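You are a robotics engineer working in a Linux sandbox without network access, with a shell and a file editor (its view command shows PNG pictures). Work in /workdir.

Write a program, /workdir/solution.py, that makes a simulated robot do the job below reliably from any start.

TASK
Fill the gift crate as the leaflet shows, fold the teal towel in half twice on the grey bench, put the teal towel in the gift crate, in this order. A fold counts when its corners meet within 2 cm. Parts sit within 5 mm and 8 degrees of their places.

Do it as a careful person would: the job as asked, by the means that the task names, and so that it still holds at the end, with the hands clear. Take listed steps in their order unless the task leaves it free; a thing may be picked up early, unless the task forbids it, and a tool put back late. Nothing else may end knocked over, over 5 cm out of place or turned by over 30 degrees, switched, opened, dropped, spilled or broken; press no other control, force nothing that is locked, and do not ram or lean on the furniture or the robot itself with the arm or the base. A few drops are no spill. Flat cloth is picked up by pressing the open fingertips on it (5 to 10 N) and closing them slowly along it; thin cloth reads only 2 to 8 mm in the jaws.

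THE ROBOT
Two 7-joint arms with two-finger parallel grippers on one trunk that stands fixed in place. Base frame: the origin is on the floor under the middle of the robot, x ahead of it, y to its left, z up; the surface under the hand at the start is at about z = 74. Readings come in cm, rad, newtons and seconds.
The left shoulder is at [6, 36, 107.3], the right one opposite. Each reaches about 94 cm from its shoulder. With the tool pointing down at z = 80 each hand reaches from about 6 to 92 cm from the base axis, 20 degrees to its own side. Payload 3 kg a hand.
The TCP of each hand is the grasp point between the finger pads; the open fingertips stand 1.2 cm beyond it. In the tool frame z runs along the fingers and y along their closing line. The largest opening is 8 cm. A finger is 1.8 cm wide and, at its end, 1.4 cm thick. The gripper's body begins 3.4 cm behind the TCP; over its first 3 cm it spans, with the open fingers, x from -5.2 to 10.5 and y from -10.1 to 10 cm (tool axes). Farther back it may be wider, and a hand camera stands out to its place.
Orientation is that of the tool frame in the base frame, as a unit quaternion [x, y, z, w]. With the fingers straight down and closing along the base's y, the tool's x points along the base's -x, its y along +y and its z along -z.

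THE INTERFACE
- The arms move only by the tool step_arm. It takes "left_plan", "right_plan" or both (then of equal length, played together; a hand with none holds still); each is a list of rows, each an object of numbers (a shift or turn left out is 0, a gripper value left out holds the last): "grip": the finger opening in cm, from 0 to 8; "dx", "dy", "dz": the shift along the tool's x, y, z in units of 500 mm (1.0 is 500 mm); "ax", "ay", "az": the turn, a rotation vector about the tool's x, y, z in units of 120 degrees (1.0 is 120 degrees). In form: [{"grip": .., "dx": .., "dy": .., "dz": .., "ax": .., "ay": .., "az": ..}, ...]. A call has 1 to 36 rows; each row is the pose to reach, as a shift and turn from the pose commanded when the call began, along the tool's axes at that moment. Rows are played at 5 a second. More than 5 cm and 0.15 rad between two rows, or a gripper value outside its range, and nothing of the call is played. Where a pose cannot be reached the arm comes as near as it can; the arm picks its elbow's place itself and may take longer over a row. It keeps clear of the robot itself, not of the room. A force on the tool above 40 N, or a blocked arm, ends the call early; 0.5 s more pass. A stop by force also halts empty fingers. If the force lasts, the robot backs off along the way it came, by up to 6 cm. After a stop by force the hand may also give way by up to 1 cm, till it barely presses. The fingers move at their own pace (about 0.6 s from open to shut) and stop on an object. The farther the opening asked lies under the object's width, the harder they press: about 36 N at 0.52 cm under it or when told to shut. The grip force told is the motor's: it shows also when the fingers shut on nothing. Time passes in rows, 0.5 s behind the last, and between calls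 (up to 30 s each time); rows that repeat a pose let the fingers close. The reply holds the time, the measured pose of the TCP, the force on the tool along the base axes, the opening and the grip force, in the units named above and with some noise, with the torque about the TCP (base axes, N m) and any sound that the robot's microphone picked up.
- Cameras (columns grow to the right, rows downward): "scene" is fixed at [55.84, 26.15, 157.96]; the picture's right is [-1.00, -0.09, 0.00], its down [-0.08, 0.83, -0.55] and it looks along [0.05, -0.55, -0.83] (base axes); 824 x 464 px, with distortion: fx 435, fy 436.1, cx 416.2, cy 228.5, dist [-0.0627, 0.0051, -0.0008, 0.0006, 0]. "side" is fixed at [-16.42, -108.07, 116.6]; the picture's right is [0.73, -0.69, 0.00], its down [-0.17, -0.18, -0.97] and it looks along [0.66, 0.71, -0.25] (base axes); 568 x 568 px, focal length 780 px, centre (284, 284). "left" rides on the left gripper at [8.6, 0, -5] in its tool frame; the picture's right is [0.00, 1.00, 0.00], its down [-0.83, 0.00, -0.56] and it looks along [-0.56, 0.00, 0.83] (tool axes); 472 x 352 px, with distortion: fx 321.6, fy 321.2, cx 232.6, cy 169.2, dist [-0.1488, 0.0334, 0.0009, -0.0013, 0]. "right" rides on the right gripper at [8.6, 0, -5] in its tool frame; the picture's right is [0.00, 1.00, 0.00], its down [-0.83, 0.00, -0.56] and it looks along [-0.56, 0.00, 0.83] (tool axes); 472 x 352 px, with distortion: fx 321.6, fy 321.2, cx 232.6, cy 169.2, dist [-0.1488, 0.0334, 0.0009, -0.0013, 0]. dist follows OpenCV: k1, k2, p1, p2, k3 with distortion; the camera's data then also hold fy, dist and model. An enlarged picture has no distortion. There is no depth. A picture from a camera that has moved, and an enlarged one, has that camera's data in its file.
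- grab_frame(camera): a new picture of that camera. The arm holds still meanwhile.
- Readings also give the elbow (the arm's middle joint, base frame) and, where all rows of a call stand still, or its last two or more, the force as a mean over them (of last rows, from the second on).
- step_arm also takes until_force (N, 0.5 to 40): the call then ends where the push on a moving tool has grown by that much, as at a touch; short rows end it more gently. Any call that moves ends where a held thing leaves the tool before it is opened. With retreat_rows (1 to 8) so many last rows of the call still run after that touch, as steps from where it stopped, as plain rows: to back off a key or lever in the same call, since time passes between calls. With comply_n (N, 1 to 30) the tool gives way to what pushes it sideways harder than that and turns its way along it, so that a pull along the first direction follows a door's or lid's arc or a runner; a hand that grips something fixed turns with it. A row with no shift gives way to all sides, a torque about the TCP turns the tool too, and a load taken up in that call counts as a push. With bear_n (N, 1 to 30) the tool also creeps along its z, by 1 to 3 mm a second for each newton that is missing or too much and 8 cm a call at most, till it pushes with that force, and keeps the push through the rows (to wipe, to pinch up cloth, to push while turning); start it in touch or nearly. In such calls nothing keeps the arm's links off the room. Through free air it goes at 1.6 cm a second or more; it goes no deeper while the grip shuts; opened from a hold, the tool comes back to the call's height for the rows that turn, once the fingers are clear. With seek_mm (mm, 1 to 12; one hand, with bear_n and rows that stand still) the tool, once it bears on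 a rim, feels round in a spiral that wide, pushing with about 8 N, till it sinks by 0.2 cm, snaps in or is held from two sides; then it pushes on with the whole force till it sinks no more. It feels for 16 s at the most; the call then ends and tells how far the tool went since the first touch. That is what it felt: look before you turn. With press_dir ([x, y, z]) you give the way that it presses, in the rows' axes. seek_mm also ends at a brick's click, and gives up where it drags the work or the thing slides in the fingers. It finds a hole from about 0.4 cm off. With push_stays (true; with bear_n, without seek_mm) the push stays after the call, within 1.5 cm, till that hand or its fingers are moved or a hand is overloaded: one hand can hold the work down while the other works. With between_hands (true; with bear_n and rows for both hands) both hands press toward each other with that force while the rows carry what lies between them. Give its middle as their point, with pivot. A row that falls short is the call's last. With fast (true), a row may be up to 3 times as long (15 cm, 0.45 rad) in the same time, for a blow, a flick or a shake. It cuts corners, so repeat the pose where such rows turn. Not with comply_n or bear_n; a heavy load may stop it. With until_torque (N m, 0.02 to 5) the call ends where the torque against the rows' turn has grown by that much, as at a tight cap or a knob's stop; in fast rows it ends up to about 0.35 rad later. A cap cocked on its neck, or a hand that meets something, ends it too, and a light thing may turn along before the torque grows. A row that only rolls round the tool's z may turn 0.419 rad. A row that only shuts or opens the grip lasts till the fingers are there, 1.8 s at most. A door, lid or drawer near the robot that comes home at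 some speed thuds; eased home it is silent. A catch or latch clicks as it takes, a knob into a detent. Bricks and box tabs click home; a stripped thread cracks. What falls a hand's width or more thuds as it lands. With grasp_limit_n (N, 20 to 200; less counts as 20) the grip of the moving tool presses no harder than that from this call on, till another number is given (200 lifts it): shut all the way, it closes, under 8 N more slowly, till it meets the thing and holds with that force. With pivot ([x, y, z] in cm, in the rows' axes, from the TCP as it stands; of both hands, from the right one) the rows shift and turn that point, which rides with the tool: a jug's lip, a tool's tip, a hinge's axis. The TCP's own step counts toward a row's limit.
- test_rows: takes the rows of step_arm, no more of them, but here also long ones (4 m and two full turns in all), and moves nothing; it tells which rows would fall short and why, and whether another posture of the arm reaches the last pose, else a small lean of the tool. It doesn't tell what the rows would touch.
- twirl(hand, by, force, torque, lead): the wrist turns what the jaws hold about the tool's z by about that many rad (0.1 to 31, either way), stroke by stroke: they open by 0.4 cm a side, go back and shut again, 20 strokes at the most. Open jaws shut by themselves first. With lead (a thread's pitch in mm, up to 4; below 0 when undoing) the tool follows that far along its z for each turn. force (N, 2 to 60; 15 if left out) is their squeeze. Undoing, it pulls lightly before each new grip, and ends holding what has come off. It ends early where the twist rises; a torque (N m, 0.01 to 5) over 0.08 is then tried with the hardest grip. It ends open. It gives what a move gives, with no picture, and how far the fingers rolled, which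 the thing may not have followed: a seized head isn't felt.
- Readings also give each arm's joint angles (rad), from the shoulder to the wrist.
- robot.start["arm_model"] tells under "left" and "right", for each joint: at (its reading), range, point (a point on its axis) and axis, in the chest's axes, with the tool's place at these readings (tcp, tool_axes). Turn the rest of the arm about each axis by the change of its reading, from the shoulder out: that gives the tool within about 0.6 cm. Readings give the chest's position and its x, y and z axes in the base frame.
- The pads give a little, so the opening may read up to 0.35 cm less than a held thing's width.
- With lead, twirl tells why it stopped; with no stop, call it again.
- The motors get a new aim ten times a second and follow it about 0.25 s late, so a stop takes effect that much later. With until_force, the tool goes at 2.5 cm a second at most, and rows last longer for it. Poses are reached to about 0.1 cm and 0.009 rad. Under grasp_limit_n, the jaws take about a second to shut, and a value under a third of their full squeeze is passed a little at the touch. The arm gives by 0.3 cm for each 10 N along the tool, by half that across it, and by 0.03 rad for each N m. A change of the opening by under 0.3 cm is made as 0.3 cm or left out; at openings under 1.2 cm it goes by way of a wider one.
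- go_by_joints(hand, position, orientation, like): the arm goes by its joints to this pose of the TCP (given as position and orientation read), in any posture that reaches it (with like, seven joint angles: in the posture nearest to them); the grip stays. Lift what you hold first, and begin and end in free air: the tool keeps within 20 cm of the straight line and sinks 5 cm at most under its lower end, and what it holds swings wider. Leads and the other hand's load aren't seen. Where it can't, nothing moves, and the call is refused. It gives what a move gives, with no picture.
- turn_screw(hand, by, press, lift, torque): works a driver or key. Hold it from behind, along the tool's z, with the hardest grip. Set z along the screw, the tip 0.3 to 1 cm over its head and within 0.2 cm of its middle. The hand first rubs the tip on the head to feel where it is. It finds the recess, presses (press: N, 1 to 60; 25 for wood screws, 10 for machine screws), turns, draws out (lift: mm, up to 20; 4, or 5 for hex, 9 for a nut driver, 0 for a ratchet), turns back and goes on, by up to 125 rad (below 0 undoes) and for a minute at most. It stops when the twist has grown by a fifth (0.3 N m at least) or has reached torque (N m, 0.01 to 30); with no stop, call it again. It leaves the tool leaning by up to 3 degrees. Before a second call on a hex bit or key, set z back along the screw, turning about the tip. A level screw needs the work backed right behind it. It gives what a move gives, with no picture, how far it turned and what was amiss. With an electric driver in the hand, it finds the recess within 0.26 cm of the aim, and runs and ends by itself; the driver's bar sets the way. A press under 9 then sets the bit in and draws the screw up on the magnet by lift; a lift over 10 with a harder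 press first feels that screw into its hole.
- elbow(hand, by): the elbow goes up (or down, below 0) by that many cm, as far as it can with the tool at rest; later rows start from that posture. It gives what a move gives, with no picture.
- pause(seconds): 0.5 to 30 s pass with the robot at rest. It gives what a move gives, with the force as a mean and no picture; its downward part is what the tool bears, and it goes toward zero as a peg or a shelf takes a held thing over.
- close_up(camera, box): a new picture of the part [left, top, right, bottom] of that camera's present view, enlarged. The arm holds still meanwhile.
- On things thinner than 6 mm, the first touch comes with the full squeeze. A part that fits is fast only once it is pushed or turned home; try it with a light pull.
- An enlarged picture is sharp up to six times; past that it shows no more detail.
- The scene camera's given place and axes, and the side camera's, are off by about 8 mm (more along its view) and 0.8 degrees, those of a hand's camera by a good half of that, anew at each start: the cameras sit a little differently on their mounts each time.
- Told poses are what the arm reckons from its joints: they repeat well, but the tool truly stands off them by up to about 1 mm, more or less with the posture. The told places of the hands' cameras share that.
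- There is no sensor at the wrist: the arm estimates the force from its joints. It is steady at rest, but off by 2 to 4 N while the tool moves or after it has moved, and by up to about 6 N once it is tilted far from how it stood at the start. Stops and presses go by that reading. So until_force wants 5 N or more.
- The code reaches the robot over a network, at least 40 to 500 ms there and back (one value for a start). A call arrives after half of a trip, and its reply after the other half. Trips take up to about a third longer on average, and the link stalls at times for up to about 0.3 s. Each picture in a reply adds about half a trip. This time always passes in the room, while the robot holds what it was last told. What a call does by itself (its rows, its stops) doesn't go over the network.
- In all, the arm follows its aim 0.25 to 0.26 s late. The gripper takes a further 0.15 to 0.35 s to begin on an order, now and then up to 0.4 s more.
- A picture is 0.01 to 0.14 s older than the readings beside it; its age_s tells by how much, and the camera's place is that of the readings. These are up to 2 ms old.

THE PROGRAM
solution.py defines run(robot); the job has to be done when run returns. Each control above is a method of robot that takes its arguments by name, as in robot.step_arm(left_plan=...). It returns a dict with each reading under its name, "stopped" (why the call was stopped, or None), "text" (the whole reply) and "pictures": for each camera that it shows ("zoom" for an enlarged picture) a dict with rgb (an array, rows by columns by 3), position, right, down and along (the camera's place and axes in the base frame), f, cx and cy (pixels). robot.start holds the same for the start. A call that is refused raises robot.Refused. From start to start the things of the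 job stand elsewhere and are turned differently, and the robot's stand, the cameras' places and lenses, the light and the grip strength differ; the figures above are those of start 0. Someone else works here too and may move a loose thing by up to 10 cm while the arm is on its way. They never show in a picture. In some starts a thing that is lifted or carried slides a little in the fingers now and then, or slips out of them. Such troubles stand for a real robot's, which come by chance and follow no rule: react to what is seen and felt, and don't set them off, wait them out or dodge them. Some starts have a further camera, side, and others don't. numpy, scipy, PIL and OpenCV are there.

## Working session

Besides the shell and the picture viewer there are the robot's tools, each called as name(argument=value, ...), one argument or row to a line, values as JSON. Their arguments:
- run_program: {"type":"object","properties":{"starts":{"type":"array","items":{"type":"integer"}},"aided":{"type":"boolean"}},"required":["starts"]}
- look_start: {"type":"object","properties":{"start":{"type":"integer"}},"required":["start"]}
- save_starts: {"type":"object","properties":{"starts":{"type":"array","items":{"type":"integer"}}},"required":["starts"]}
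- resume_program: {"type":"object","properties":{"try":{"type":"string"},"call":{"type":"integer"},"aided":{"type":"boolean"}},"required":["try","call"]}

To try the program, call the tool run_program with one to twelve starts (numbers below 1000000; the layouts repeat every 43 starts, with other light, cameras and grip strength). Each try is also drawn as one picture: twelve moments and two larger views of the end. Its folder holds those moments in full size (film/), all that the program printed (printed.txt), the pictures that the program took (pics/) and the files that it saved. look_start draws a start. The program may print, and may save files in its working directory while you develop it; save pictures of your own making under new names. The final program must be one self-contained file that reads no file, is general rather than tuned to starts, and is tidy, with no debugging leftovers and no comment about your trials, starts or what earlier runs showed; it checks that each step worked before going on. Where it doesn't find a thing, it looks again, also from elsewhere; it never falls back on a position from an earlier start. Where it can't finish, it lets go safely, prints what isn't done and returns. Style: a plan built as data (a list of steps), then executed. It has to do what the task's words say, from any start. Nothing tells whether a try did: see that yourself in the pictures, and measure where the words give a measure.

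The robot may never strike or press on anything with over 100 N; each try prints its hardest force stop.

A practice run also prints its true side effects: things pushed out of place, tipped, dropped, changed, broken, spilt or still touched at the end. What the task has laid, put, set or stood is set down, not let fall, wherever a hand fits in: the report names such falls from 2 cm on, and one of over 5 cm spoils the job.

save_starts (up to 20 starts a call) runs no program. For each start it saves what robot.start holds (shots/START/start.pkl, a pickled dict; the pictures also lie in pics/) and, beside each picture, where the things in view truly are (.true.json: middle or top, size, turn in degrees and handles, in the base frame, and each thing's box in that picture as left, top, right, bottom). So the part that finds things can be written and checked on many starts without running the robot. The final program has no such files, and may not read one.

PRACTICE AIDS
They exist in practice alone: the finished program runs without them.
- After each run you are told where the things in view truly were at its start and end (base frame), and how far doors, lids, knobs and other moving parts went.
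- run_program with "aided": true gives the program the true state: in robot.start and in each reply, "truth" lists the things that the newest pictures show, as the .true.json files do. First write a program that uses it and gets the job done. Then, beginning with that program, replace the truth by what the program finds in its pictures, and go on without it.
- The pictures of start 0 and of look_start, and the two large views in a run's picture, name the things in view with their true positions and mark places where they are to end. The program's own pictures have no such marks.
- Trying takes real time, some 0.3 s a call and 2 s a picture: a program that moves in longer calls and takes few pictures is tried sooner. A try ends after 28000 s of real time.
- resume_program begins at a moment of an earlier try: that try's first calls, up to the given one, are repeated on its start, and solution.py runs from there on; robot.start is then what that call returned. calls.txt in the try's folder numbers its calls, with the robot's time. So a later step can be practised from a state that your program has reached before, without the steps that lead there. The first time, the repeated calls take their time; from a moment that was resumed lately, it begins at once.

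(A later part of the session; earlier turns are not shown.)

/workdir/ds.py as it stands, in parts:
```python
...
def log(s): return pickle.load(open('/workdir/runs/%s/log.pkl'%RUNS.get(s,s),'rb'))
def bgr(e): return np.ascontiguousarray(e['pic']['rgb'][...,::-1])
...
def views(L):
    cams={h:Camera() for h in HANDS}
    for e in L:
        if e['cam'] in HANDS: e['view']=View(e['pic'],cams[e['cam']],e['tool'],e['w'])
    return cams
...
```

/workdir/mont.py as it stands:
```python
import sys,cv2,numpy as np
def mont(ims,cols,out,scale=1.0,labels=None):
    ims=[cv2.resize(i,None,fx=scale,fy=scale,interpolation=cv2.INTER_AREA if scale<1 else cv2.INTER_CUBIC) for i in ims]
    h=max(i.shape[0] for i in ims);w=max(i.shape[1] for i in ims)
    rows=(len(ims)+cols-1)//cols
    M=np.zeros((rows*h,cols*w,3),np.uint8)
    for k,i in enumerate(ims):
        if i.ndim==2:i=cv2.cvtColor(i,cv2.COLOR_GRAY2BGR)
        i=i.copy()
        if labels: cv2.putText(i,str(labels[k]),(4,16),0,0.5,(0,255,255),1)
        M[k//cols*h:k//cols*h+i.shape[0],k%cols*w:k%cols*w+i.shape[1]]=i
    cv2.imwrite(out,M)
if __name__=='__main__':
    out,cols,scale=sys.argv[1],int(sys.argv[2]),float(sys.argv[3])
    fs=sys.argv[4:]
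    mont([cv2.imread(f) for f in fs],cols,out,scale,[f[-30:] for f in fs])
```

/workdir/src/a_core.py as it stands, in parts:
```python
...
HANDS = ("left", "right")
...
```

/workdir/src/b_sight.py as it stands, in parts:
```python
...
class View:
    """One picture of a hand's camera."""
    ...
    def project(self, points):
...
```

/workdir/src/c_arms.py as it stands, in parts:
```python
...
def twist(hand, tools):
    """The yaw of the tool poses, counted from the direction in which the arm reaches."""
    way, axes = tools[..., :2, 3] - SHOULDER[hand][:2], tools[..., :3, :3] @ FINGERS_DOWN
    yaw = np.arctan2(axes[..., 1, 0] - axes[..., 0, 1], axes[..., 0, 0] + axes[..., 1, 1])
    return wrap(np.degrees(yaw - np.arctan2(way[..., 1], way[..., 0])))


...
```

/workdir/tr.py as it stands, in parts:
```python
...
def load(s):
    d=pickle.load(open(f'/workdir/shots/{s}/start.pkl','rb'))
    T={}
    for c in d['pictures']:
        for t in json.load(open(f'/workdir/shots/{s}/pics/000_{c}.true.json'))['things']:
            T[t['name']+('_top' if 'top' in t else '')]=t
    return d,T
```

```bash
cd /workdir && for s in 0 2 4; do echo == $s; cut -c1-170 runs/031_start$s/trace.txt; done; cat ds.py | head -40; cat mp.py
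```

```text
== 0
19|28 stock right worst (0.28492982398267824, 'holder')
25|44   SHORT []
26|45   SHORT []
28|46   SHORT []
29|47   SHORT []
34|55 see L1 area 210 [14.36 22.81] gap 6.1 open 0.25 top 79.6 LOG 14
38|61 site [20. 37.] -0 front [ 45.38 -23.35] -1.8 [True, True]
40|65 see L1 area 211 [14.31 22.83] gap 5.7 open 0.25 top 79.6 LOG 17
40|65 lift 6.6 (1, 1) [(8.3, 0, 22.0), (8.2, 0, 21.8)]
46|84 pinch [('left', 0.86, 75.97, 0, 0, -48), ('right', 0.78, 75.48, 0, 0, 82)]
54|99 stretch 17.6 23.6
62|118 see L1 area 507 [25.93 29.18] gap 9.7 open 0.58 top 77.8 LOG 18
62|118 lift 8.3 (1, -1) [(16.5, 1, 29.2), (9.9, 0, 29.0), (9.7, 0, 31.4)]
64|127   SHORT ['hover']
65|128   SHORT ['hover']
65|128   no hover
69|136 see L1 area 506 [25.8  29.27] gap 9.6 open 0.58 top 77.8 LOG 19
69|136 lift 6.2 (1, 1) [(16.2, 1, 29.3), (11.9, 0, 27.5), (9.9, 0, 29.3)]
74|151 pinch [('left', 0.44, 75.74, 0, 0, 15)]
77|158   slid [-6.83 -3.15]
80|161 see L1 area 468 [22.58 29.5 ] gap 10.7 open 0.54 top 77.9 LOG 20
80|161 lift 16.3 (-1, 1) [(18.3, 1, 29.2), (9.7, 0, 30.6), (9.6, 0, 29.7)]
82|168   SHORT ['hover']
83|169   SHORT ['hover']
83|169   no hover
87|176 see L1 area 466 [22.45 29.53] gap 10.7 open 0.54 top 77.9 LOG 21
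87|176 lift 7.5 (1, -1) [(18.4, 1, 29.5), (9.7, 0, 30.4), (9.6, 0, 29.7)]
93|198 pinch [('left', 0.73, 76.36, 0, 0, -127), ('right', 0.44, 75.51, 0, 0, -1)]
102|214 stretch 22.8 30.5
110|233 see L1 area 445 [25.18 29.22] gap 11.7 open 0.51 top 77.6 LOG 22
110|233 lift 7.2 (1, -1) [(15.2, 0, 29.1), (10.2, 0, 30.8), (9.2, 0, 26.0)]
115|248 pinch [('left', 0.44, 75.86, 0, 0, -33)]
119|263   hung
122|268 see L1 area 324 [17.29 25.23] gap 3.9 open 0.38 top 79.4 LOG 23
122|268 lift 7.5 (1, 1) [(9.5, 0, 26.6), (9.3, 0, 25.7), (8.0, 0, 23.0)]
124|278   SHORT ['hover']
125|280   SHORT ['hover']
125|280   no hover
129|290 see L1 area 324 [17.23 25.32] gap 3.8 open 0.38 top 79.4 LOG 24
129|290 lift -inf None [(9.5, 0, 26.6), (9.3, 0, 25.6), (8.0, 0, 23.1)]
134|304 pinch [('left', 0.83, 76.64, 0, 0, 15)]
137|310   slid [-4.55 -5.93]
140|313 see L1 area 304 [15.87 25.03] gap 3.7 open 0.35 top 78.9 LOG 25
140|313 lift 7.2 (1, 1) [(9.2, 0, 25.8), (9.2, 0, 25.4), (8.6, 0, 24.7)]
142|323   SHORT ['hover']
143|325   SHORT ['hover']
143|325   no hover
147|334 see L1 area 305 [15.79 25.18] gap 3.8 open 0.35 top 78.9 LOG 26
147|334 lift 6.1 (1, 1) [(9.2, 0, 26.1), (9.1, 0, 25.4), (8.6, 0, 24.9)]
149|345   SHORT ['hover']
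150|346   SHORT ['hover']
150|346   no hover
154|356 see L1 area 306 [15.75 25.15] gap 3.7 open 0.35 top 78.9 LOG 27
154|356 lift 5.6 (1, -1) [(9.2, 0, 25.9), (9.1, 0, 25.3), (8.6, 0, 24.8)]
156|365   cannot reach right hand would fall short: row 2 (row 2: the arm would meet the other arm; short by 1.4 cm and 0.0 rad; no clear posture reaches the last pose fr
156|365   no hover
161|376 see L1 area 305 [15.86 25.15] gap 3.8 open 0.35 top 78.9 LOG 28
161|376 lift -inf None [(9.2, 0, 26.1), (9.2, 0, 25.3), (8.7, 0, 24.1)]
166|391 pinch [('left', 1.25, 76.38, 0, 0, 17)]
169|397   slid [ 0.14 -4.27]
172|400 see L1 area 295 [17.08 26.06] gap 5.1 open 0.34 top 78.5 LOG 29
172|400 lift 7.0 (1, 1) [(10.0, 0, 25.1), (9.1, 0, 25.4), (9.1, 0, 25.0)]
174|410   SHORT ['hover']
175|412   SHORT ['hover']
175|412   no hover
179|421 see L1 area 296 [17.05 26.23] gap 5.2 open 0.34 top 78.5 LOG 30
179|421 lift 6.1 (1, -1) [(10.2, 0, 25.3), (9.2, 0, 25.9), (9.1, 0, 24.9)]
185|441 pinch [('left', 0.29, 75.45, 0, 0, -14), ('right', 0.91, 76.2, 6, -12, 110)]
191|453 stretch 20.9 24.8
196|469   STOP [] stopped in row 13 (left hand): the arm was blocked; the commanded pose is now the measured one ([44.28, 30.19, 110.73], [-1.59, 43.21, 138.21], [-0.8, -
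198|474 end
== 2
19|23 stock right worst (0.23610952119530088, 'nail brush carton')
27|39   SHORT []
28|40   SHORT []
30|45   SHORT []
35|51 see L1 area 205 [14.36 23.23] gap 7.1 open 0.24 top 79.5 LOG 14
39|56 site [23. 37.] -0 front [ 38.91 -19.64] 0.1 [True, True]
41|59 see L1 area 204 [14.29 23.53] gap 6.7 open 0.24 top 79.5 LOG 17
41|59 lift 7.5 (1, 1) [(9.2, 0, 23.3), (7.7, 0, 21.5)]
47|77 pinch [('left', 0.78, 75.97, 0, 0, -17), ('right', 0.74, 75.56, 0, -6, 108)]
55|90 stretch 19.0 25.4
63|107 see L1 area 559 [24.1 29. ] gap 5.6 open 0.63 top 78.9 LOG 18
63|107 lift 9.0 (1, -1) [(10.7, 0, 33.3), (10.3, 0, 33.0), (10.1, 0, 28.3)]
69|126 pinch [('left', 0.74, 75.77, 0, 0, 46), ('right', 0.6, 75.49, 0, 0, 0)]
78|140 stretch 28.7 33.8
86|159 see L1 area 485 [29.01 29.47] gap 17.5 open 0.56 top 77.3 LOG 19
86|159 lift 11.3 (1, -1) [(16.4, 1, 29.1), (12.6, 0, 29.0), (10.6, 1, 30.4)]
88|166   SHORT ['hover']
89|168   SHORT ['hover']
89|168   no hover
93|176 see L1 area 482 [29.08 29.38] gap 17.5 open 0.56 top 77.3 LOG 20
93|176 lift -inf None [(18.0, 1, 30.5), (16.1, 1, 29.1), (12.8, 0, 29.1)]
98|189 pinch [('left', 0.46, 75.69, 0, 0, 12)]
101|195   slid [-12.14  -3.63]
104|198 see L1 area 501 [28.49 29.01] gap 14.8 open 0.58 top 77.4 LOG 21
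104|198 lift 16.6 (-1, -1) [(18.0, 1, 28.6), (15.2, 1, 28.9), (13.2, 0, 30.2)]
110|218 pinch [('left', 0.8, 75.52, 0, 0, -2), ('right', 0.82, 75.52, 0, 0, 118)]
115|227 stretch 24.2 24.5
123|244 see L1 area 818 [29.37 30.07] gap 1.3 open 0.94 top 76.5 LOG 22
125|246 see L1 area 823 [29.26 30.09] gap 1.1 open 0.94 top 76.5 LOG 23
125|246 sheet err [ 0.01  0.72  0.15  0.02 -0.21 -0.13  0.6  -0.35] z [74.3 74.3 74.4 74.3]
125|246 fold 1 out 178 ['left', 'right'] drag 0 [(0, 0), (0, 0)]
129|254 sight moved [ 0.39 -0.92  0.38  0.75] err [ 0.22  0.57 -0.37 -0.02]
133|265 pinch [('left', 0.72, 75.43, 0, 0, -82), ('right', 0.73, 75.49, 0, 0, 44)]
136|268 sight moved [-0.45 -0.01 -0.6   0.17] err [-0.24 -0.12 -0.13 -0.06]
144|284 see L2 area 462 [15.76 30.73] gap 1.1 open 0.54 top 75.9 LOG 28
146|285 see L1 area 471 [15.89 30.99] gap 1.1 open 0.54 top 75.9 LOG 29
146|285 lift 17.8 (-1, -1) [(18.4, 1, 30.4), (18.0, 1, 29.4), (10.3, 0, 33.9)]
152|304 pinch [('left', 1.16, 75.64, 0, 0, -82), ('right', 1.12, 75.69, 0, 0, 58)]
157|312 stretch 26.0 25.5
165|330 see L1 area 471 [16.1  30.56] gap 1.0 open 0.54 top 75.7 LOG 30
165|330 lift 17.6 (-1, 1) [(18.1, 1, 29.5), (10.6, 1, 29.8), (10.3, 0, 33.4)]
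171|349 pinch [('left', 0.72, 76.08, 0, 0, -83), ('right', 0.82, 75.73, 0, 0, 51)]
176|358 stretch 25.1 24.9
186|377 see L1 area 490 [17.54 30.98] gap 3.0 open 0.56 top 77.0 LOG 32
186|377 lift 17.6 (-1, -1) [(18.2, 1, 29.0), (17.1, 1, 30.4), (10.4, 0, 33.2)]
192|395 pinch [('left', 0.78, 75.49, 0, 0, -76), ('right', 0.6, 75.8, 0, 0, 51)]
198|407 stretch 24.6 25.5
206|425 see L1 area 872 [29.94 30.  ] gap 0.8 open 1.0 top 75.3 LOG 33
208|426 see L1 area 872 [29.98 30.04] gap 0.9 open 1.0 top 75.3 LOG 34
208|426 sheet err [ 0.28 -0.33  0.12  0.31  0.05  0.    0.06 -0.09] z [74.3 74.3 74.3 74.6]
208|426 fold 1 out -180 ['left', 'right'] drag 0 [(0, 0), (-6, 6)]
212|434 sight moved [ 0.13 -0.6   0.15  0.25] err [ 0.15  0.27 -0.02  0.06]
216|444 pinch [('left', 0.83, 75.45, 0, 0, -80), ('right', 0.64, 75.5, 0, 0, 47)]
219|448 sight moved [-0.55  0.03 -0.2   0.15] err [-0.13  0.06 -0.09  0.03]
227|463 see L2 area 437 [15.01 30.88] gap 0.8 open 0.52 top 76.3 LOG 39
227|463 RESULT fold1 [ 0.7 -0.3] [ 0.79 -0.81] z [74.3 75.1] [74.3 75.5]
227|463 fold 2 out -88 ['left'] drag 0 [(0, 0)]
229|466 sight moved [ 0.55 -0.03] err [-0.42  0.08]
233|476 pinch [('left', 0.86, 75.91, 0, 0, 26)]
235|480 sight moved [ 0.54 -0.65] err [-0.87 -0.69]
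241|488 see L4 area 227 [15.35 15.64] gap 1.0 open 0.27 top 78.7 LOG 42
241|488 RESULT fold2 max 2.92 [-0.7  0.9] [0.3 1.2] [-1.7  0.9] z [74.3 74.9 75.9 76.5] 
246|496   RELOCATED crate
249|503   unseen corner LOG 46
252|506 see L4 area 228 [15.39 15.65] gap 1.1 open 0.27 top 78.7 LOG 46
252|506 RESULT fold2 max 2.92 [-0.7  0.9] [0.3 1.2] [-1.7  0.9] z [74.3 74.9 75.9 76.5] 
257|514   RELOCATED crate
260|519   unseen corner LOG 50
263|522 see L4 area 228 [15.4  15.67] gap 1.1 open 0.27 top 78.7 LOG 50
263|522 RESULT fold2 max 2.92 [-0.7  0.9] [0.3 1.2] [-1.7  0.9] z [74.3 74.9 75.9 76.5] 
268|530   RELOCATED crate
271|536   unseen corner LOG 54
274|539 see L4 area 228 [15.33 15.6 ] gap 1.0 open 0.27 top 78.7 LOG 54
274|539 RESULT fold2 max 2.92 [-0.7  0.9] [0.3 1.2] [-1.7  0.9] z [74.3 74.9 75.9 76.5] 
279|546   RELOCATED crate
282|552   unseen corner LOG 58
284|557 end
== 4
19|23 stock right worst (0.20191581078629714, 'gift card')
32|45 see L1 area 181 [17.56 18.38] gap 10.3 open 0.21 top 80.1 LOG 14
36|50 site [18. 37.] -0 front [ 47.15 -15.6 ] 0.4 [True, True]
38|53 see L1 area 182 [17.66 18.4 ] gap 10.4 open 0.21 top 80.1 LOG 17
38|53 lift 4.4 (-1, 1) [(8.4, 0, 21.6)]
44|71 pinch [('left', 0.92, 75.84, 0, 0, -51), ('right', 0.81, 75.55, 0, 6, 80)]
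52|83 stretch 17.3 23.4
60|101 see L1 area 593 [26.69 29.63] gap 10.1 open 0.68 top 77.8 LOG 18
60|101 lift 16.3 (-1, 1) [(18.0, 1, 28.8), (10.2, 0, 30.1), (10.1, 0, 34.2)]
66|118 pinch [('left', 0.62, 75.49, 0, 0, 40), ('right', 0.49, 75.41, 0, 0, -18)]
71|128 stretch 24.4 23.7
79|146 see L1 area 790 [27.95 30.36] gap 1.4 open 0.91 top 76.6 LOG 19
79|146 lift 14.0 (-1, 1) [(18.1, 1, 29.2), (16.9, 1, 27.6), (14.4, 1, 26.3)]
84|160   SHORT ['pinch']
85|164 pinch [('left', 0.49, 75.47, 0, 0, -87), ('right', 0.51, 75.59, 0, -18, -123)]
90|173 stretch 24.8 24.7
98|191 see L1 area 823 [28.21 31.2 ] gap 1.1 open 0.91 top 76.8 LOG 20
100|192 see L1 area 824 [28.23 31.2 ] gap 0.9 open 0.91 top 76.8 LOG 21
100|192 sheet err [ 0.11  0.04 -2.07  1.04 -1.28 -0.56  0.4  -0.36] z [74.3 75.5 74.3 74.3]
100|192 fold 1 out 180 ['left', 'right'] drag 0 [(0, 0), (-12, 12)]
102|200   cannot reach right hand would fall short: row 2 (row 2: joint 1, 2 at its end (1 is at the shoulder); short by 2.0 cm and 0.0 rad; another posture of the arm re
102|200   no hover
107|209 see L1 area 822 [28.15 31.2 ] gap 1.1 open 0.91 top 76.8 LOG 22
109|210 see L1 area 823 [28.22 31.2 ] gap 1.0 open 0.91 top 76.8 LOG 23
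111|211 see L1 area 823 [28.19 31.12] gap 1.1 open 0.91 top 76.8 LOG 24
112|213 end
import pickle,glob,numpy as np,cv2,sys
from mont import mont
RUNS={3:'025_start3',17:'025_start17',**{s:'026_start%d'%s for s in (0,11,18,23,29,33,36,42)}}
def log(s): return pickle.load(open('/workdir/runs/%s/log.pkl'%RUNS.get(s,s),'rb'))
def bgr(e): return np.ascontiguousarray(e['pic']['rgb'][...,::-1])
import importlib,solution as S
from solution import *
NAMES={'gift card':'gift card','hand cream jar':'hand cream jar','lotion bottle':'small lotion bottle','body wash bottle':'small body wash bottle','shampoo bottle':'small shampoo bottle','nail brush carton':'nail brush carton','scent roller':'scent roller','lip balm':'lip balm','soap carton':'guest soap carton','gift crate':'gift crate','holder':'toiletries holder'}
def true_bodies(T):
    out={}
    for b in [*[Body(n,p.solids) for n,p in PARTS.items()],make_crate(),make_holder()]:
        t=T.get(NAMES[b.name])
        if t and t['tilt']<3: b.pose=standing(t['centre'],t['foot_top_z'][0],t['yaw']+90); out[b.name]=b
    return out
def views(L):
    cams={h:Camera() for h in HANDS}
    for e in L:
        if e['cam'] in HANDS: e['view']=View(e['pic'],cams[e['cam']],e['tool'],e['w'])
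    return cams
def draw(v,bodies,match=0,sc=2,others=None):
    im=cv2.resize(np.ascontiguousarray(v.picture['rgb'][...,::-1]),None,fx=sc,fy=sc,interpolation=cv2.INTER_CUBIC)
    for b in bodies:
        O=[o for o in (others or bodies) if o.name!=b.name]
        if match:
            P,sl,mi,w=match_edges(v,b,O,match)
            if not len(P): continue
            Q=v.project(P+sl*(mi/(sl**2).sum(1))[:,None])
            for q,ww in zip(Q,w): cv2.circle(im,tuple(np.round(((q+.5)*sc-.5)*8).astype(int)),8,(0,255,0) if ww>.15 else (0,0,255),-1,cv2.LINE_AA,3)
        else: P=visible_edges(v,b,O)[0]
        for q in v.project(P): cv2.circle(im,tuple(np.round(((q+.5)*sc-.5)*8).astype(int)),7,(255,255,0),-1,cv2.LINE_AA,3)
    return im
import sys,glob,cv2,os
from mont import mont
# mp.py [run prefix or -] cols height indices...
run=sorted(glob.glob('/workdir/runs/*'))[-1] if sys.argv[1]=='-' else glob.glob('/workdir/runs/'+sys.argv[1]+'*')[0]
cols,H=int(sys.argv[2]),int(sys.argv[3])
fs=sorted(glob.glob(run+'/pics/*.png'),key=lambda f:(int(os.path.basename(f).split('_')[0]),f))
fs=[f for f in fs if not os.path.basename(f).startswith('000_')]
sel=[]
for a in sys.argv[4:] or [':']:
    sel+= eval('fs[%s]'%a) if ':' in a else [fs[int(a)]]
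ims=[]
for f in sel:
    i=cv2.imread(f); s=min(H/i.shape[0],H*1.35/i.shape[1]); ims.append(cv2.resize(i,None,fx=s,fy=s,interpolation=cv2.INTER_AREA))
mont(ims,cols,'/workdir/v/a.png',1,[os.path.basename(f)[:-4] for f in sel]); print(run,len(fs))
```

```bash
cd /workdir && for s in 1 3 11 18 36; do echo == $s; grep -v -e 'stock' -e RELOC runs/031_start$s/trace.txt | cut -c1-125 | grep -v "SHORT \[\]" | awk 'NR<=400' | grep -e SHORT -e STOP -e cannot -e RESULT -e 'see L' -e PUT -e fail -e hung -e slid | sed -e 's/see L/L/; s/area //; s/top.*LOG/#/' | tr '\n' ';' | cut -c1-2600; echo; done; cat mont.py; cat runs/031_start0/calls.txt | sed -n '25,27p;64,65p' | cut -c1-300
```

```text
== 1
34|56 L1 204 [14.18 22.32] gap 6.0 open 0.24 # 14;40|66 L1 204 [14.21 22.34] gap 6.0 open 0.24 # 17;61|119 L1 455 [25.06 27.1 ] gap 7.5 open 0.52 # 18;63|127   SHORT ['hover'];64|128   SHORT ['hover'];68|136 L1 456 [25.06 27.22] gap 7.6 open 0.52 # 19;76|157   slid [-6.52 -3.19];79|161 L1 395 [21.72 26.74] gap 7.8 open 0.45 # 20;100|216 L1 396 [24.87 26.26] gap 9.5 open 0.46 # 21;122|272 L1 453 [22.54 29.56] gap 5.8 open 0.5 # 22;131|303   hung;134|308 L1 397 [20.6  28.44] gap 8.1 open 0.46 # 23;154|359 L1 613 [28.5  29.94] gap 7.5 open 0.71 # 24;174|410 L1 791 [29.95 30.06] gap 7.2 open 0.9 # 25;194|462 L1 780 [27.04 30.56] gap 1.3 open 0.9 # 26;212|510 L1 700 [24.14 30.89] gap 1.2 open 0.8 # 27;233|562 L1 681 [26.49 29.93] gap 3.5 open 0.79 # 29;242|592   hung;245|596 L1 284 [16.06 27.56] gap 9.1 open 0.33 # 30;247|603   SHORT ['hover'];248|604   SHORT ['hover'];252|611 L1 283 [16.1 27.6] gap 9.2 open 0.33 # 31;254|621   SHORT ['hover'];255|622   SHORT ['hover'];

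== 3
36|56 L1 207 [15.19 22.29] gap 7.9 open 0.24 # 14;42|65 L1 205 [15.08 22.46] gap 8.1 open 0.24 # 17;63|115 L1 596 [25.39 29.79] gap 6.4 open 0.69 # 18;82|162 L1 855 [29.67 29.86] gap 0.9 open 0.99 # 19;84|163 L1 853 [29.6  29.88] gap 0.9 open 0.99 # 20;92|182   STOP ['pinch'] stopped in row 12 (left hand): the force on the tool passed its limit at 40 N (the readings are from ;103|202 L2 431 [15.05 30.4 ] gap 1.0 open 0.51 # 25;103|202 RESULT fold1 [1.3  0.02] [ 0.81 -0.48] z [74.5 75.7] [74.3 75.2];117|230 L4 223 [15.45 15.63] gap 1.2 open 0.28 # 28;117|230 RESULT fold2 max 3.29 [0.09 1.4 ] [-0.13  2.6 ] [-1.92  1.88] z [74.4 74.9 75.6 76.3] ;128|252 L4 223 [15.54 15.66] gap 1.2 open 0.28 # 32;128|252 RESULT fold2 max 3.29 [0.09 1.4 ] [-0.13  2.6 ] [-1.92  1.88] z [74.4 74.9 75.6 76.3] ;139|273 L4 223 [15.48 15.61] gap 1.2 open 0.28 # 36;139|273 RESULT fold2 max 3.29 [0.09 1.4 ] [-0.13  2.6 ] [-1.92  1.88] z [74.4 74.9 75.6 76.3] ;150|296 L4 223 [15.48 15.68] gap 1.3 open 0.28 # 40;150|296 RESULT fold2 max 3.29 [0.09 1.4 ] [-0.13  2.6 ] [-1.92  1.88] z [74.4 74.9 75.6 76.3] ;161|316 L1 240 [15.96 16.35] gap 1.3 open 0.28 # 44;163|325   SHORT ['hover'];164|326   SHORT ['hover'];168|334 L1 240 [15.93 16.31] gap 1.4 open 0.28 # 45;187|382 L1 151 [13.61 17.19] gap 6.4 open 0.19 # 46;196|411   hung;199|415 L1 209 [15.87 15.94] gap 3.6 open 0.25 # 47;208|444   hung;211|448 L1 297 [17.05 28.49] gap 8.8 open 0.34 # 48;213|455   SHORT ['hover'];214|456   SHORT ['hover'];218|463 L1 294 [17.02 28.41] gap 8.8 open 0.34 # 49;227|493   hung;230|497 L1 383 [17.16 29.18] gap 7.4 open 0.46 # 50;232|505   SHORT ['hover'];233|507   SHORT ['hover'];237|515 L1 382 [17.24 29.13] gap 7.5 open 0.46 # 51;246|542   slid [ 2.26 -8.25];250|548 L1 324 [20.62 23.68] gap 6.6 open 0.39 # 52;275|607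 L1 519 [26.37 33.3 ] gap 13.8 open 0.61 # 53;294|656 L1 833 [29.37 30.74] gap 2.3 open 0.96 # 54;313|703 L1 847 [29.76 29.97] gap 1.4 open 0.98 # 55;315|704 L1 846 [29.59 30.14] gap 1.4 open 0.98 # 56;334|743 L2 436 [15.07 30.39] gap 0.8 open 0.52 # 61;334|743 RESULT fold1 [-0.42 -0.16] [ 0.63 -0.77] z [74.5 75.5] [74.3 76.3];348|770 L4 212 [14.74 15.49] gap 0.9 open 0.27 # 64;348|770 RESULT fold2 max 3.56 [ 0.18 -0.22] [ 0.59 -1.07] [-1.  -1.8] z [74.4 75.3 75.8 77.3] ;359|790 L4 211 [14.71 15.5 ] gap 0.9 open 0.27 # 68;359|790 RESULT fold2 max 3.56 [ 0.18 -0.22] [ 0.59 -1.07] [-1.  -1.8] z [74.4 75.3 75.8 77.3] ;370|812 L4 211 [14.8  15.45] gap 1.1 open 0.27 # 72;370|812 RESULT fold2 max 3.56 [ 0.18 -0.22] [ 0.59 -1.07] [-1.  -1.8] z [74.4 75.3 75.8 77.3] ;381|832 L4 211 [14.77 15.46] gap 

== 11
29|39   STOP [] stopped (right hand): the force on the tool passed its limit at 40 N (the readings are from after the stop); ;30|40   STOP [] stopped in row 2 (right hand): the force on the tool passed its limit at 41 N (the readings are from after th;35|46 L1 202 [13.76 23.92] gap 6.7 open 0.24 # 14;41|54 L1 202 [13.8  23.92] gap 7.3 open 0.24 # 17;63|103 L1 520 [27.43 29.71] gap 11.0 open 0.59 # 18;65|111   SHORT ['hover'];66|112   SHORT ['hover'];70|118 L1 521 [27.14 29.98] gap 11.3 open 0.59 # 19;78|138   slid [-8.12 -3.4 ];81|140 L1 506 [26.12 29.75] gap 11.7 open 0.58 # 20;101|186 L1 860 [29.63 29.94] gap 1.0 open 0.99 # 21;103|187 L1 860 [29.63 29.92] gap 1.0 open 0.99 # 22;122|224 L2 434 [14.99 30.8 ] gap 0.9 open 0.51 # 27;122|224 RESULT fold1 [1.2  0.05] [ 0.79 -0.33] z [74.3 74.4] [74.3 75.7];136|248 L4 227 [15.49 16.02] gap 1.3 open 0.28 # 30;136|248 RESULT fold2 max 3.13 [-0.36  1.08] [0.18 2.21] [-1.87  1.2 ] z [74.3 74.8 75.7 76.5] ;147|263 L4 227 [15.49 16.  ]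 gap 1.2 open 0.28 # 34;147|263 RESULT fold2 max 3.13 [-0.36  1.08] [0.18 2.21] [-1.87  1.2 ] z [74.3 74.8 75.7 76.5] ;158|279 L4 227 [15.48 16.04] gap 1.3 open 0.28 # 38;158|279 RESULT fold2 max 3.13 [-0.36  1.08] [0.18 2.21] [-1.87  1.2 ] z [74.3 74.8 75.7 76.5] ;169|296 L4 228 [15.5  16.06] gap 1.3 open 0.28 # 42;169|296 RESULT fold2 max 3.13 [-0.36  1.08] [0.18 2.21] [-1.87  1.2 ] z [74.3 74.8 75.7 76.5] ;180|313 L1 242 [15.96 16.59] gap 1.3 open 0.28 # 46;182|322   SHORT ['hover'];183|323   SHORT ['hover'];187|332 L1 242 [15.96 16.51] gap 1.3 open 0.28 # 47;195|352   slid [-11.67 -15.83];198|355 L1 228 [15.82 16.47] gap 2.0 open 0.26 # 48;207|381   hung;210|385 L1 174 [15.67 15.92] gap 7.0 open 0.2 # 49;219|411   hung;222|415 L1 322 [21.23 21.58] gap 8.0 open 0.37 # 50;230|434   slid [-3.61 -7.57];233|437 L1 332 [19.58 23.9 ] gap 5.9 open 0.39 # 51;242|464   hung;245|468 L1 291 [15.   25.85] gap 5.6 open 0.34 # 52;253|486   slid [-3.75 -8.85];256|489 L1 275 [14.08 26.2 ] gap 5.1 open 0.32 # 53;258|499   SHORT ['hover'];261|511   SHORT ['hover'];265|519 L1 276 [14.11 26.22] gap 5.1 open 0.32 # 54;273|538   slid [1.31 5.06];276|540 L1 265 [13.78 26.57] gap 5.2 open 0.31 # 55;278|550   SHORT ['hover'];279|551   SHORT ['hover'];283|560 L1 265 [13.8  26.59] gap 5.1 open 0.31 # 56;284|564   STOP ['hover'] stopped in row 6 (left hand): the arm was blocked; the commanded pose is now the measured one ([44.7;292|584   slid [-2.36 -9.19];296|591 L1 268 [15.35 25.6 ] gap 6.1 open 0.32 # 57;305|618   hung;308|622 L1 253 [13.69 25.81] gap 4.3 open 0.3 # 58;316|641   slid [ -4.94 -11.68];319|6

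== 18
29|50   STOP [] stopped (right hand): the force on the tool passed its limit at 40 N (the readings are from after the stop) (;30|52   STOP [] stopped in row 2 (right hand): the force on the tool passed its limit at 43 N (the readings are from after th;35|59 L1 196 [14.71 21.53] gap 5.8 open 0.23 # 14;41|69 L1 197 [14.88 21.58] gap 5.9 open 0.23 # 17;43|77   SHORT ['hover'];44|79   SHORT ['hover'];46|88   SHORT ['hover'];50|97 L1 197 [14.87 21.62] gap 5.9 open 0.23 # 18;59|123   slid [-7.58 -5.25];63|130 L1 203 [16.13 20.62] gap 5.8 open 0.23 # 19;84|183 L1 477 [23.33 29.16] gap 10.7 open 0.53 # 20;92|205   slid [-8.56 -3.12];95|208 L1 448 [21.45 27.23] gap 6.6 open 0.51 # 21;114|258 L1 850 [29.63 29.98] gap 1.5 open 0.99 # 22;116|260 L1 850 [29.64 30.04] gap 1.7 open 0.99 # 23;135|301 L2 436 [15.14 30.43] gap 0.8 open 0.52 # 28;135|301 RESULT fold1 [0.71 0.18] [ 1.09 -0.43] z [74.4 75.3] [74.4 75.8];149|330 L4 227 [15.45 15.97] gap 1.1 open 0.28 # 31;149|330 RESULT fold2 max 3.52 [-0.23  1.5 ] [-0.04  2.4 ] [-2.04  2.06] z [74.3 74.8 75.2 76.3] ;160|351 L4 228 [15.51 16.  ] gap 1.4 open 0.28 # 35;160|351 RESULT fold2 max 3.52 [-0.23  1.5 ] [-0.04  2.4 ] [-2.04  2.06] z [74.3 74.8 75.2 76.3] ;171|372 L4 227 [15.36 15.92] gap 1.3 open 0.28 # 39;171|372 RESULT fold2 max 3.52 [-0.23  1.5 ] [-0.04  2.4 ] [-2.04  2.06] z [74.3 74.8 75.2 76.3] ;182|392 L4 228 [15.44 16.  ] gap 1.3 open 0.28 # 43;182|392 RESULT fold2 max 3.52 [-0.23  1.5 ] [-0.04  2.4 ] [-2.04  2.06] z [74.3 74.8 75.2 76.3] ;193|411 L1 242 [16.   16.56] gap 1.4 open 0.28 # 47;195|421   SHORT ['hover'];196|422   SHORT ['hover'];200|432 L1 242 [16.   16.56] gap 1.4 open 0.28 # 48;208|454   slid [-12.34 -14.5 ];211|457 L1 222 [15.06 16.42] gap 1.8 open 0.26 # 49;220|487   hung;223|491 L1 244 [15.69 22.39] gap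 6.9 open 0.28 # 50;225|501   SHORT ['hover'];226|502   SHORT ['hover'];230|511 L1 243 [15.59 22.24] gap 6.7 open 0.28 # 51;238|533   slid [-10.53  -8.19];241|537 L1 251 [15.2  22.07] gap 5.0 open 0.29 # 52;249|563   STOP ['release'] stopped in row 3 (left hand): the force on the tool passed its limit at 41 N (the readings are fro;250|565   hung;253|570 L1 175 [14.8  15.28] gap 4.3 open 0.2 # 53;262|601   hung;265|605 L1 316 [18.03 24.15] gap 4.8 open 0.37 # 54;267|615   SHORT ['hover'];268|616   SHORT ['hover'];272|626 L1 317 [18.04 24.14] gap 4.7 open 0.37 # 55;274|635   SHORT ['hover'];275|636   SHORT ['hover'];279|646 L1 316 [18.02 24.1 ] gap 4.7 open 0.37 # 56;287|668   slid [-10.11  -3.06];290|671 L1 336 [17.23 27.44] gap 5.2 open 0.39 # 57;292|680   SHORT ['hover'];293|681   SHORT ['hove

== 36
36|70 L1 210 [14.82 22.58] gap 6.4 open 0.24 # 14;42|80 L1 205 [14.81 22.5 ] gap 6.6 open 0.24 # 17;64|139 L1 523 [25.84 29.22] gap 11.5 open 0.6 # 18;66|149   cannot reach left hand would fall short: row 2 (row 2: the arm would meet the other arm; short by 1.1 cm and 0.0 rad;71|161 L1 523 [25.76 29.44] gap 11.4 open 0.6 # 19;79|185   slid [-7.4  -3.16];82|188 L1 499 [24.73 28.23] gap 9.8 open 0.58 # 20;102|245 L1 848 [29.45 29.91] gap 1.3 open 0.98 # 21;104|247 L1 847 [29.44 29.92] gap 1.3 open 0.98 # 22;112|267   STOP ['pinch'] stopped in row 6 (left hand): the force on the tool passed its limit at 40 N (the readings are from ;125|294 L2 842 [29.33 29.69] gap 0.9 open 0.99 # 28;127|296 L1 860 [29.66 30.02] gap 1.0 open 0.99 # 29;129|298 L1 861 [29.71 29.99] gap 1.1 open 0.99 # 30;148|343 L2 430 [14.98 30.42] gap 0.8 open 0.51 # 35;148|343 RESULT fold1 [-0.49  0.21] [ 0.59 -0.41] z [74.4 75.1] [74.3 76. ];162|374 L4 213 [14.8  15.43] gap 1.1 open 0.27 # 38;162|374 RESULT fold2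 max 3.42 [-0.12 -0.5 ] [ 0.65 -1.82] [-0.87 -2.37] z [74.3 75.  75.7 76.6] ;173|397 L4 212 [14.8  15.44] gap 1.0 open 0.27 # 42;173|397 RESULT fold2 max 3.42 [-0.12 -0.5 ] [ 0.65 -1.82] [-0.87 -2.37] z [74.3 75.  75.7 76.6] ;184|421 L4 212 [14.74 15.52] gap 1.2 open 0.27 # 46;184|421 RESULT fold2 max 3.42 [-0.12 -0.5 ] [ 0.65 -1.82] [-0.87 -2.37] z [74.3 75.  75.7 76.6] ;195|444 L4 212 [14.81 15.47] gap 1.2 open 0.27 # 50;195|444 RESULT fold2 max 3.42 [-0.12 -0.5 ] [ 0.65 -1.82] [-0.87 -2.37] z [74.3 75.  75.7 76.6] ;

import sys,cv2,numpy as np
def mont(ims,cols,out,scale=1.0,labels=None):
    ims=[cv2.resize(i,None,fx=scale,fy=scale,interpolation=cv2.INTER_AREA if scale<1 else cv2.INTER_CUBIC) for i in ims]
    h=max(i.shape[0] for i in ims);w=max(i.shape[1] for i in ims)
    rows=(len(ims)+cols-1)//cols
    M=np.zeros((rows*h,cols*w,3),np.uint8)
    for k,i in enumerate(ims):
        if i.ndim==2:i=cv2.cvtColor(i,cv2.COLOR_GRAY2BGR)
        i=i.copy()
        if labels: cv2.putText(i,str(labels[k]),(4,16),0,0.5,(0,255,255),1)
        M[k//cols*h:k//cols*h+i.shape[0],k%cols*w:k%cols*w+i.shape[1]]=i
    cv2.imwrite(out,M)
if __name__=='__main__':
    out,cols,scale=sys.argv[1],int(sys.argv[2]),float(sys.argv[3])
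    fs=sys.argv[4:]
    mont([cv2.imread(f) for f in fs],cols,out,scale,[f[-30:] for f in fs])
25 44.0 s step_arm
26 45.0 s step_arm
27 45.2 s grab_frame
64 122.5 s step_arm
65 126.7 s step_arm
```

```bash
cd /workdir && cat > tv.py <<'E'
"""tv.py RUN [cols] [size] [indices]: top-down maps of the towel views"""
import sys,glob
from ds import *
def topdown(e,cen,size=240,span=60):
    v=e['view']; g=(np.arange(size)-size/2)*span/size
    X=np.stack(np.broadcast_arrays(cen[0]-g[:,None],cen[1]-g[None,:],74.5),-1)
    px=v.project(X); im=cv2.remap(bgr(e),px[...,0].astype(np.float32),px[...,1].astype(np.float32),cv2.INTER_LINEAR)
    im=np.clip(im.astype(float)*150/np.median(bgr(e)),0,255).astype(np.uint8)
    to=lambda p:(int((cen[1]-p[1])*size/span+size/2),int((cen[0]-p[0])*size/span+size/2))
    t=e['T'].get('teal towel')
    for i,c in enumerate(t['own_corners']): cv2.circle(im,to(c),3,(0,0,255) if c[2]<74.6 else (0,255,255),-1)
    for p in e.get('pins',[]): cv2.drawMarker(im,to(p),(255,0,255),cv2.MARKER_CROSS,8,2)
    return im
if __name__=='__main__':
    ims=[];lab=[]
    for run in sys.argv[1].split(','):
        L=log(run); cams=views(L)
        for h in HANDS: cams[h].mount=[e for e in L if e['cam']==h][-1]['mount']
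        L2=[(i,e) for i,e in enumerate(L) if 'outline' in e and (len(sys.argv)<5 and ('pins' in e or e['layers']>1) or str(i) in sys.argv[4:])]
        for i,e in L2:
            e['view']=View(e['pic'],cams[e['cam']],e['tool'],e['w'])
            ims.append(topdown(e,(e['outline'].max(0)+e['outline'].min(0))/2,int(sys.argv[3]),44)); lab.append('%s:%d'%(run.split('start')[1],i))
    mont(ims,int(sys.argv[2]),'/workdir/v/a.png',1,lab)
E
python tv.py 031_start0,031_start2,031_start4,031_start36 8 190
```

```text
(no output)
```

View /workdir/v/a.png

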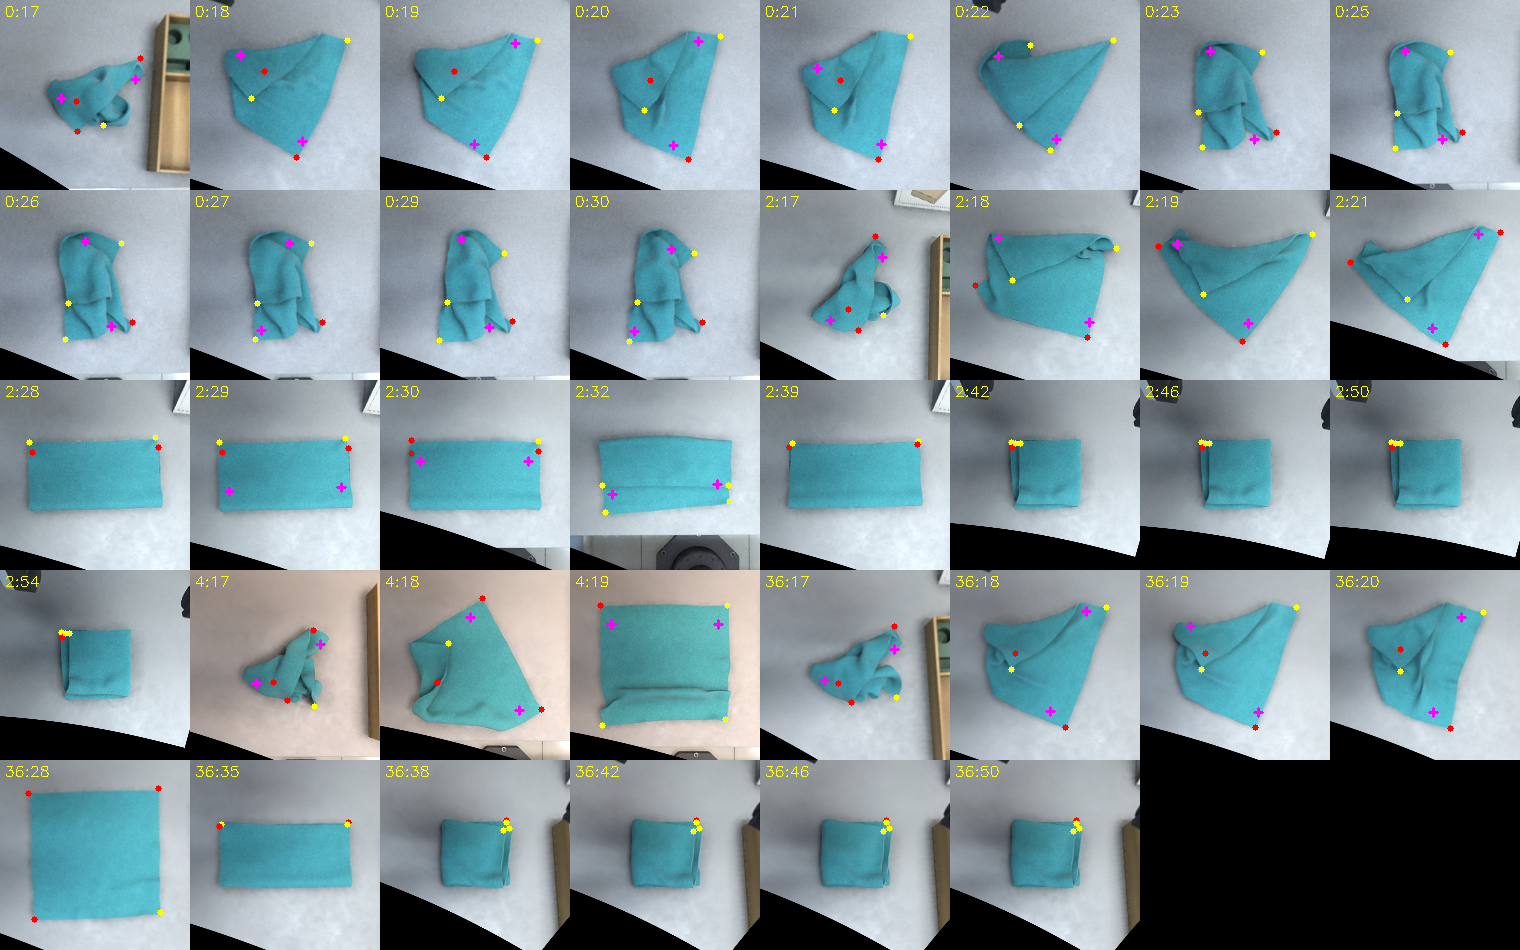

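```bash
cd /workdir && grep -h -e STOP -e cannot runs/031_start*/trace.txt | cut -c1-420; python - <<'E'
from ds import *
np.set_printoptions(suppress=True,precision=1,linewidth=170)
L=log('031_start11')
for i,e in enumerate(L[7:18],7): print(i,e['cam'],e['n'],e['tool'][:3,3],round(twist(e['cam'],e['tool'])),e['tool'][:3,2])
st=pickle.load(open('shots/0/start.pkl','rb'))
import json;print(json.dumps(st['arm_model']['left'])[:1500])
E
```

```text
156|365   cannot reach right hand would fall short: row 2 (row 2: the arm would meet the other arm; short by 1.4 cm and 0.0 rad; no clear posture reaches the last pose from here; it does with the tool turned by [0.454, -0.244, 0.105] rad about the base axes)
196|469   STOP [] stopped in row 13 (left hand): the arm was blocked; the commanded pose is now the measured one ([44.28, 30.19, 110.73], [-1.59, 43.21, 138.21], [-0.8, -1.3, -2.1])
29|39   STOP [] stopped (right hand): the force on the tool passed its limit at 40 N (the readings are from after the stop); t
30|40   STOP [] stopped in row 2 (right hand): the force on the tool passed its limit at 41 N (the readings are from after the ([46.64, -28.29, 107.18], [18.7, 14.0, 127.8], [3.0, 0.2, 1.5])
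284|564   STOP ['hover'] stopped in row 6 (left hand): the arm was blocked; the commanded pose is now the measured one ([44.74, 33.55, 110.91], [-0.4, 47.39, 137.21], [1.7, -2.9, 1.6])
29|50   STOP [] stopped (right hand): the force on the tool passed its limit at 40 N (the readings are from after the stop) (h
30|52   STOP [] stopped in row 2 (right hand): the force on the tool passed its limit at 43 N (the readings are from after the ([45.97, -28.83, 107.88], [19.6, 15.5, 128.8], [-0.9, -0.5, -1.0])
249|563   STOP ['release'] stopped in row 3 (left hand): the force on the tool passed its limit at 41 N (the readings are from after the  ([75.06, 16.92, 77.21], [33.89, 23.91, 119.3], [-2.2, 2.4, 12.8])
317|746   STOP ['hover'] stopped in row 5 (left hand): the arm was blocked (forearm on something outside); the commanded pose is now th ([48.36, 30.05, 111.73], [6.4, 47.61, 137.78], [1.8, 1.4, 0.5])
326|772   STOP [] stopped in row 2 (left hand): the arm was blocked (forearm on something outside); the commanded pose is now th ([47.36, 30.75, 111.48], [4.71, 47.51, 137.82], [0.5, 3.6, -0.6])
92|182   STOP ['pinch'] stopped in row 12 (left hand): the force on the tool passed its limit at 40 N (the readings are from after the ([51.04, 25.18, 75.49], [27.49, 33.09, 131.79], [0.3, -1.4, 5.5]) ([50.0, 1.24, 75.54], [28.3, -23.4, 127.6], [0.7, -0.3, 3.2])
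66|149   cannot reach left hand would fall short: row 2 (row 2: the arm would meet the other arm; short by 1.1 cm and 0.0 rad; another posture of the arm reaches the last pose)
112|267   STOP ['pinch'] stopped in row 6 (left hand): the force on the tool passed its limit at 40 N (the readings are from after the  ([49.18, 24.74, 75.48], [26.5, 31.99, 132.41], [-0.4, 0.9, 1.7]) ([50.55, 0.41, 75.53], [28.0, -22.99, 127.7], [-0.3, 1.3, 3.1])
102|200   cannot reach right hand would fall short: row 2 (row 2: joint 1, 2 at its end (1 is at the shoulder); short by 2.0 cm and 0.0 rad; another posture of the arm reaches the last pose)
7 right 17 [ 60.3 -41.6 111.9] -35 [-0.3  0.2 -0.9]
8 right 19 [ 60.1 -41.6 111.9] 35 [-0.3 -0.2 -0.9]
9 left 22 [ 63.8 -10.5 105.3] -72 [ 0.  0. -1.]
10 left 24 [ 53.5 -12.7 105.3] 0 [-0. -0. -1.]
11 left 26 [ 51.2 -22.7 105.3] 72 [-0.  0. -1.]
12 left 31 [ 46.6 -28.3 107.2] 47 [ 0.1 -0.1 -1. ]
13 left 33 [ 59.6 -18.6 107.7] -43 [ 0.  -0.2 -1. ]
14 left 35 [ 57.5  11.9 113.9] 0 [-0.3  0.1 -0.9]
15 left 37 [ 44.4  10.3 106. ] -40 [-0.1  0.3 -0.9]
16 left 39 [ 44.7  10.7 105.9] 40 [-0.3 -0.  -0.9]
17 left 41 [ 57.5   5.2 113.8] 0 [-0.3  0.2 -0.9]
{"at": [0.57421, 0.03962, 0.13282, 2.0382, -0.00559, 1.06517, 0.71017], "range": [[-2.86234, 2.86234], [-1.72788, 1.72788], [-2.86234, 2.86234], [0.10472, 3.03687], [-2.86234, 2.86234], [-0.57596, 3.12414], [-3.64774, 2.07694]], "point": [[6.0, 36.0, 0.0], [6.0, 36.0, 0.0], [7.05, 35.32, 31.58], [13.32, 29.96, 31.25], [41.85, 5.51, 19.83], [41.85, 5.51, 19.83], [48.52, -0.22, 9.12]], "axis": [[0.0, 0.0, -1.0], [0.5431, 0.8396, 0.0], [-0.0332, 0.0215, -0.9992], [0.6495, 0.7604, -0.0052], [-0.6632, 0.5698, 0.4853], [0.6515, 0.7586, -0.0004], [0.0011, -0.0004, 1.0]], "slides": [false, false, false, false, false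, false, false], "tcp": [48.5, -0.21, -0.88], "tool_axes": [[-1.0, -0.0006, 0.0011], [-0.0006, 1.0, 0.0004], [-0.0011, 0.0004, -1.0]]}
```

```bash
cd /workdir && python tv.py 031_start1,031_start18 8 190 17 18 20 21 22 23 24 25 26 27 29 && grep -e lift -e stretch -e pinch runs/031_start1/trace.txt | cut -c1-110 | head -32; python -c "
import pickle
st=pickle.load(open('shots/0/start.pkl','rb'));m=st['arm_model']['right'];print(m['range'],m['axis'],m['at'])"
```

```text
40|66 lift 5.6 (1, 1) [(8.4, 0, 22.1), (8.1, 0, 22.2)]
46|86 pinch [('left', 0.83, 75.86, 0, 0, -41), ('right', 0.75, 75.54, 0, 0, 88)]
53|99 stretch 17.7 22.8
61|119 lift 7.5 (1, -1) [(14.3, 0, 26.2), (9.8, 0, 29.6), (9.8, 0, 28.8)]
68|136 lift -inf None [(14.2, 0, 26.1), (11.3, 0, 26.5), (9.9, 0, 29.9)]
73|151 pinch [('left', 0.7, 75.74, 0, 0, 14)]
79|161 lift 6.6 (1, -1) [(10.2, 0, 24.1), (9.4, 0, 27.2), (8.8, 0, 26.9)]
85|183 pinch [('left', 0.85, 76.61, 0, 0, -130), ('right', 0.48, 75.34, 0, 0, -4)]
92|197 stretch 22.8 27.1
100|216 lift 5.3 (1, -1) [(9.7, 0, 25.0), (8.2, 0, 24.3), (8.0, 0, 26.6)]
106|238 pinch [('left', 0.7, 75.82, 0, 0, -125), ('right', 0.54, 75.43, 0, 0, 8)]
114|253 stretch 22.3 28.5
122|272 lift 6.6 (1, -1) [(9.8, 0, 28.3), (9.7, 0, 28.9), (9.0, 0, 27.6)]
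127|288 pinch [('left', 0.72, 75.58, 0, 12, -18)]
134|308 lift 6.8 (1, -1) [(10.1, 0, 26.4), (9.5, 0, 29.5), (9.5, 0, 28.6)]
140|328 pinch [('left', 0.45, 75.67, 0, 0, -65), ('right', 0.75, 75.52, 0, 0, 70)]
146|339 stretch 21.7 25.3
154|359 lift 8.3 (1, -1) [(10.3, 0, 38.8), (9.9, 0, 30.1), (9.6, 0, 29.7)]
160|379 pinch [('left', 0.61, 75.43, 0, 0, -84), ('right', 0.61, 75.37, 0, 0, 55)]
166|391 stretch 25.7 27.3
174|410 lift 9.0 (1, -1) [(10.7, 0, 29.3), (10.4, 0, 24.5), (10.2, 0, 41.4)]
180|430 pinch [('left', 0.66, 75.46, 0, 0, -70), ('right', 0.61, 75.37, 0, 0, 66)]
186|442 stretch 24.9 24.5
194|462 lift 17.3 (-1, -1) [(18.3, 1, 30.2), (18.2, 1, 28.9), (14.4, 1, 26.2)]
200|482 pinch [('left', 0.82, 75.47, 0, 0, -89), ('right', 0.8, 75.33, 0, 0, 47)]
204|491 stretch 25.8 24.7
212|510 lift 17.2 (-1, 1) [(18.3, 1, 29.6), (10.6, 1, 29.7), (10.4, 0, 38.5)]
218|530 pinch [('left', 0.46, 75.45, 0, 0, -82), ('right', 0.67, 75.41, 0, 6, 60)]
223|540 stretch 25.2 24.0
233|562 lift 16.7 (-1, -1) [(17.7, 1, 29.2), (17.7, 1, 28.1), (12.9, 0, 25.8)]
238|577 pinch [('left', 0.88, 75.88, 0, 0, -29)]
245|596 lift 7.4 (1, -1) [(10.3, 0, 29.9), (10.0, 0, 27.7), (9.3, 0, 23.9)]
[[-2.86234, 2.86234], [-1.72788, 1.72788], [-2.86234, 2.86234], [0.10472, 3.03687], [-2.86234, 2.86234], [-0.57596, 3.12414], [-3.64774, 2.07694]] [[0.0, 0.0, 1.0], [0.2416, 0.9704, 0.0], [-0.4473, 0.1113, 0.8874], [0.2364, 0.9716, -0.0027], [0.8004, -0.1964, -0.5663], [0.2376, 0.9714, -0.001], [0.0004, -0.0011, -1.0]] [-0.244, -0.47909, 0.00593, 2.65185, 0.00209, 0.96813, -0.23981]
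```

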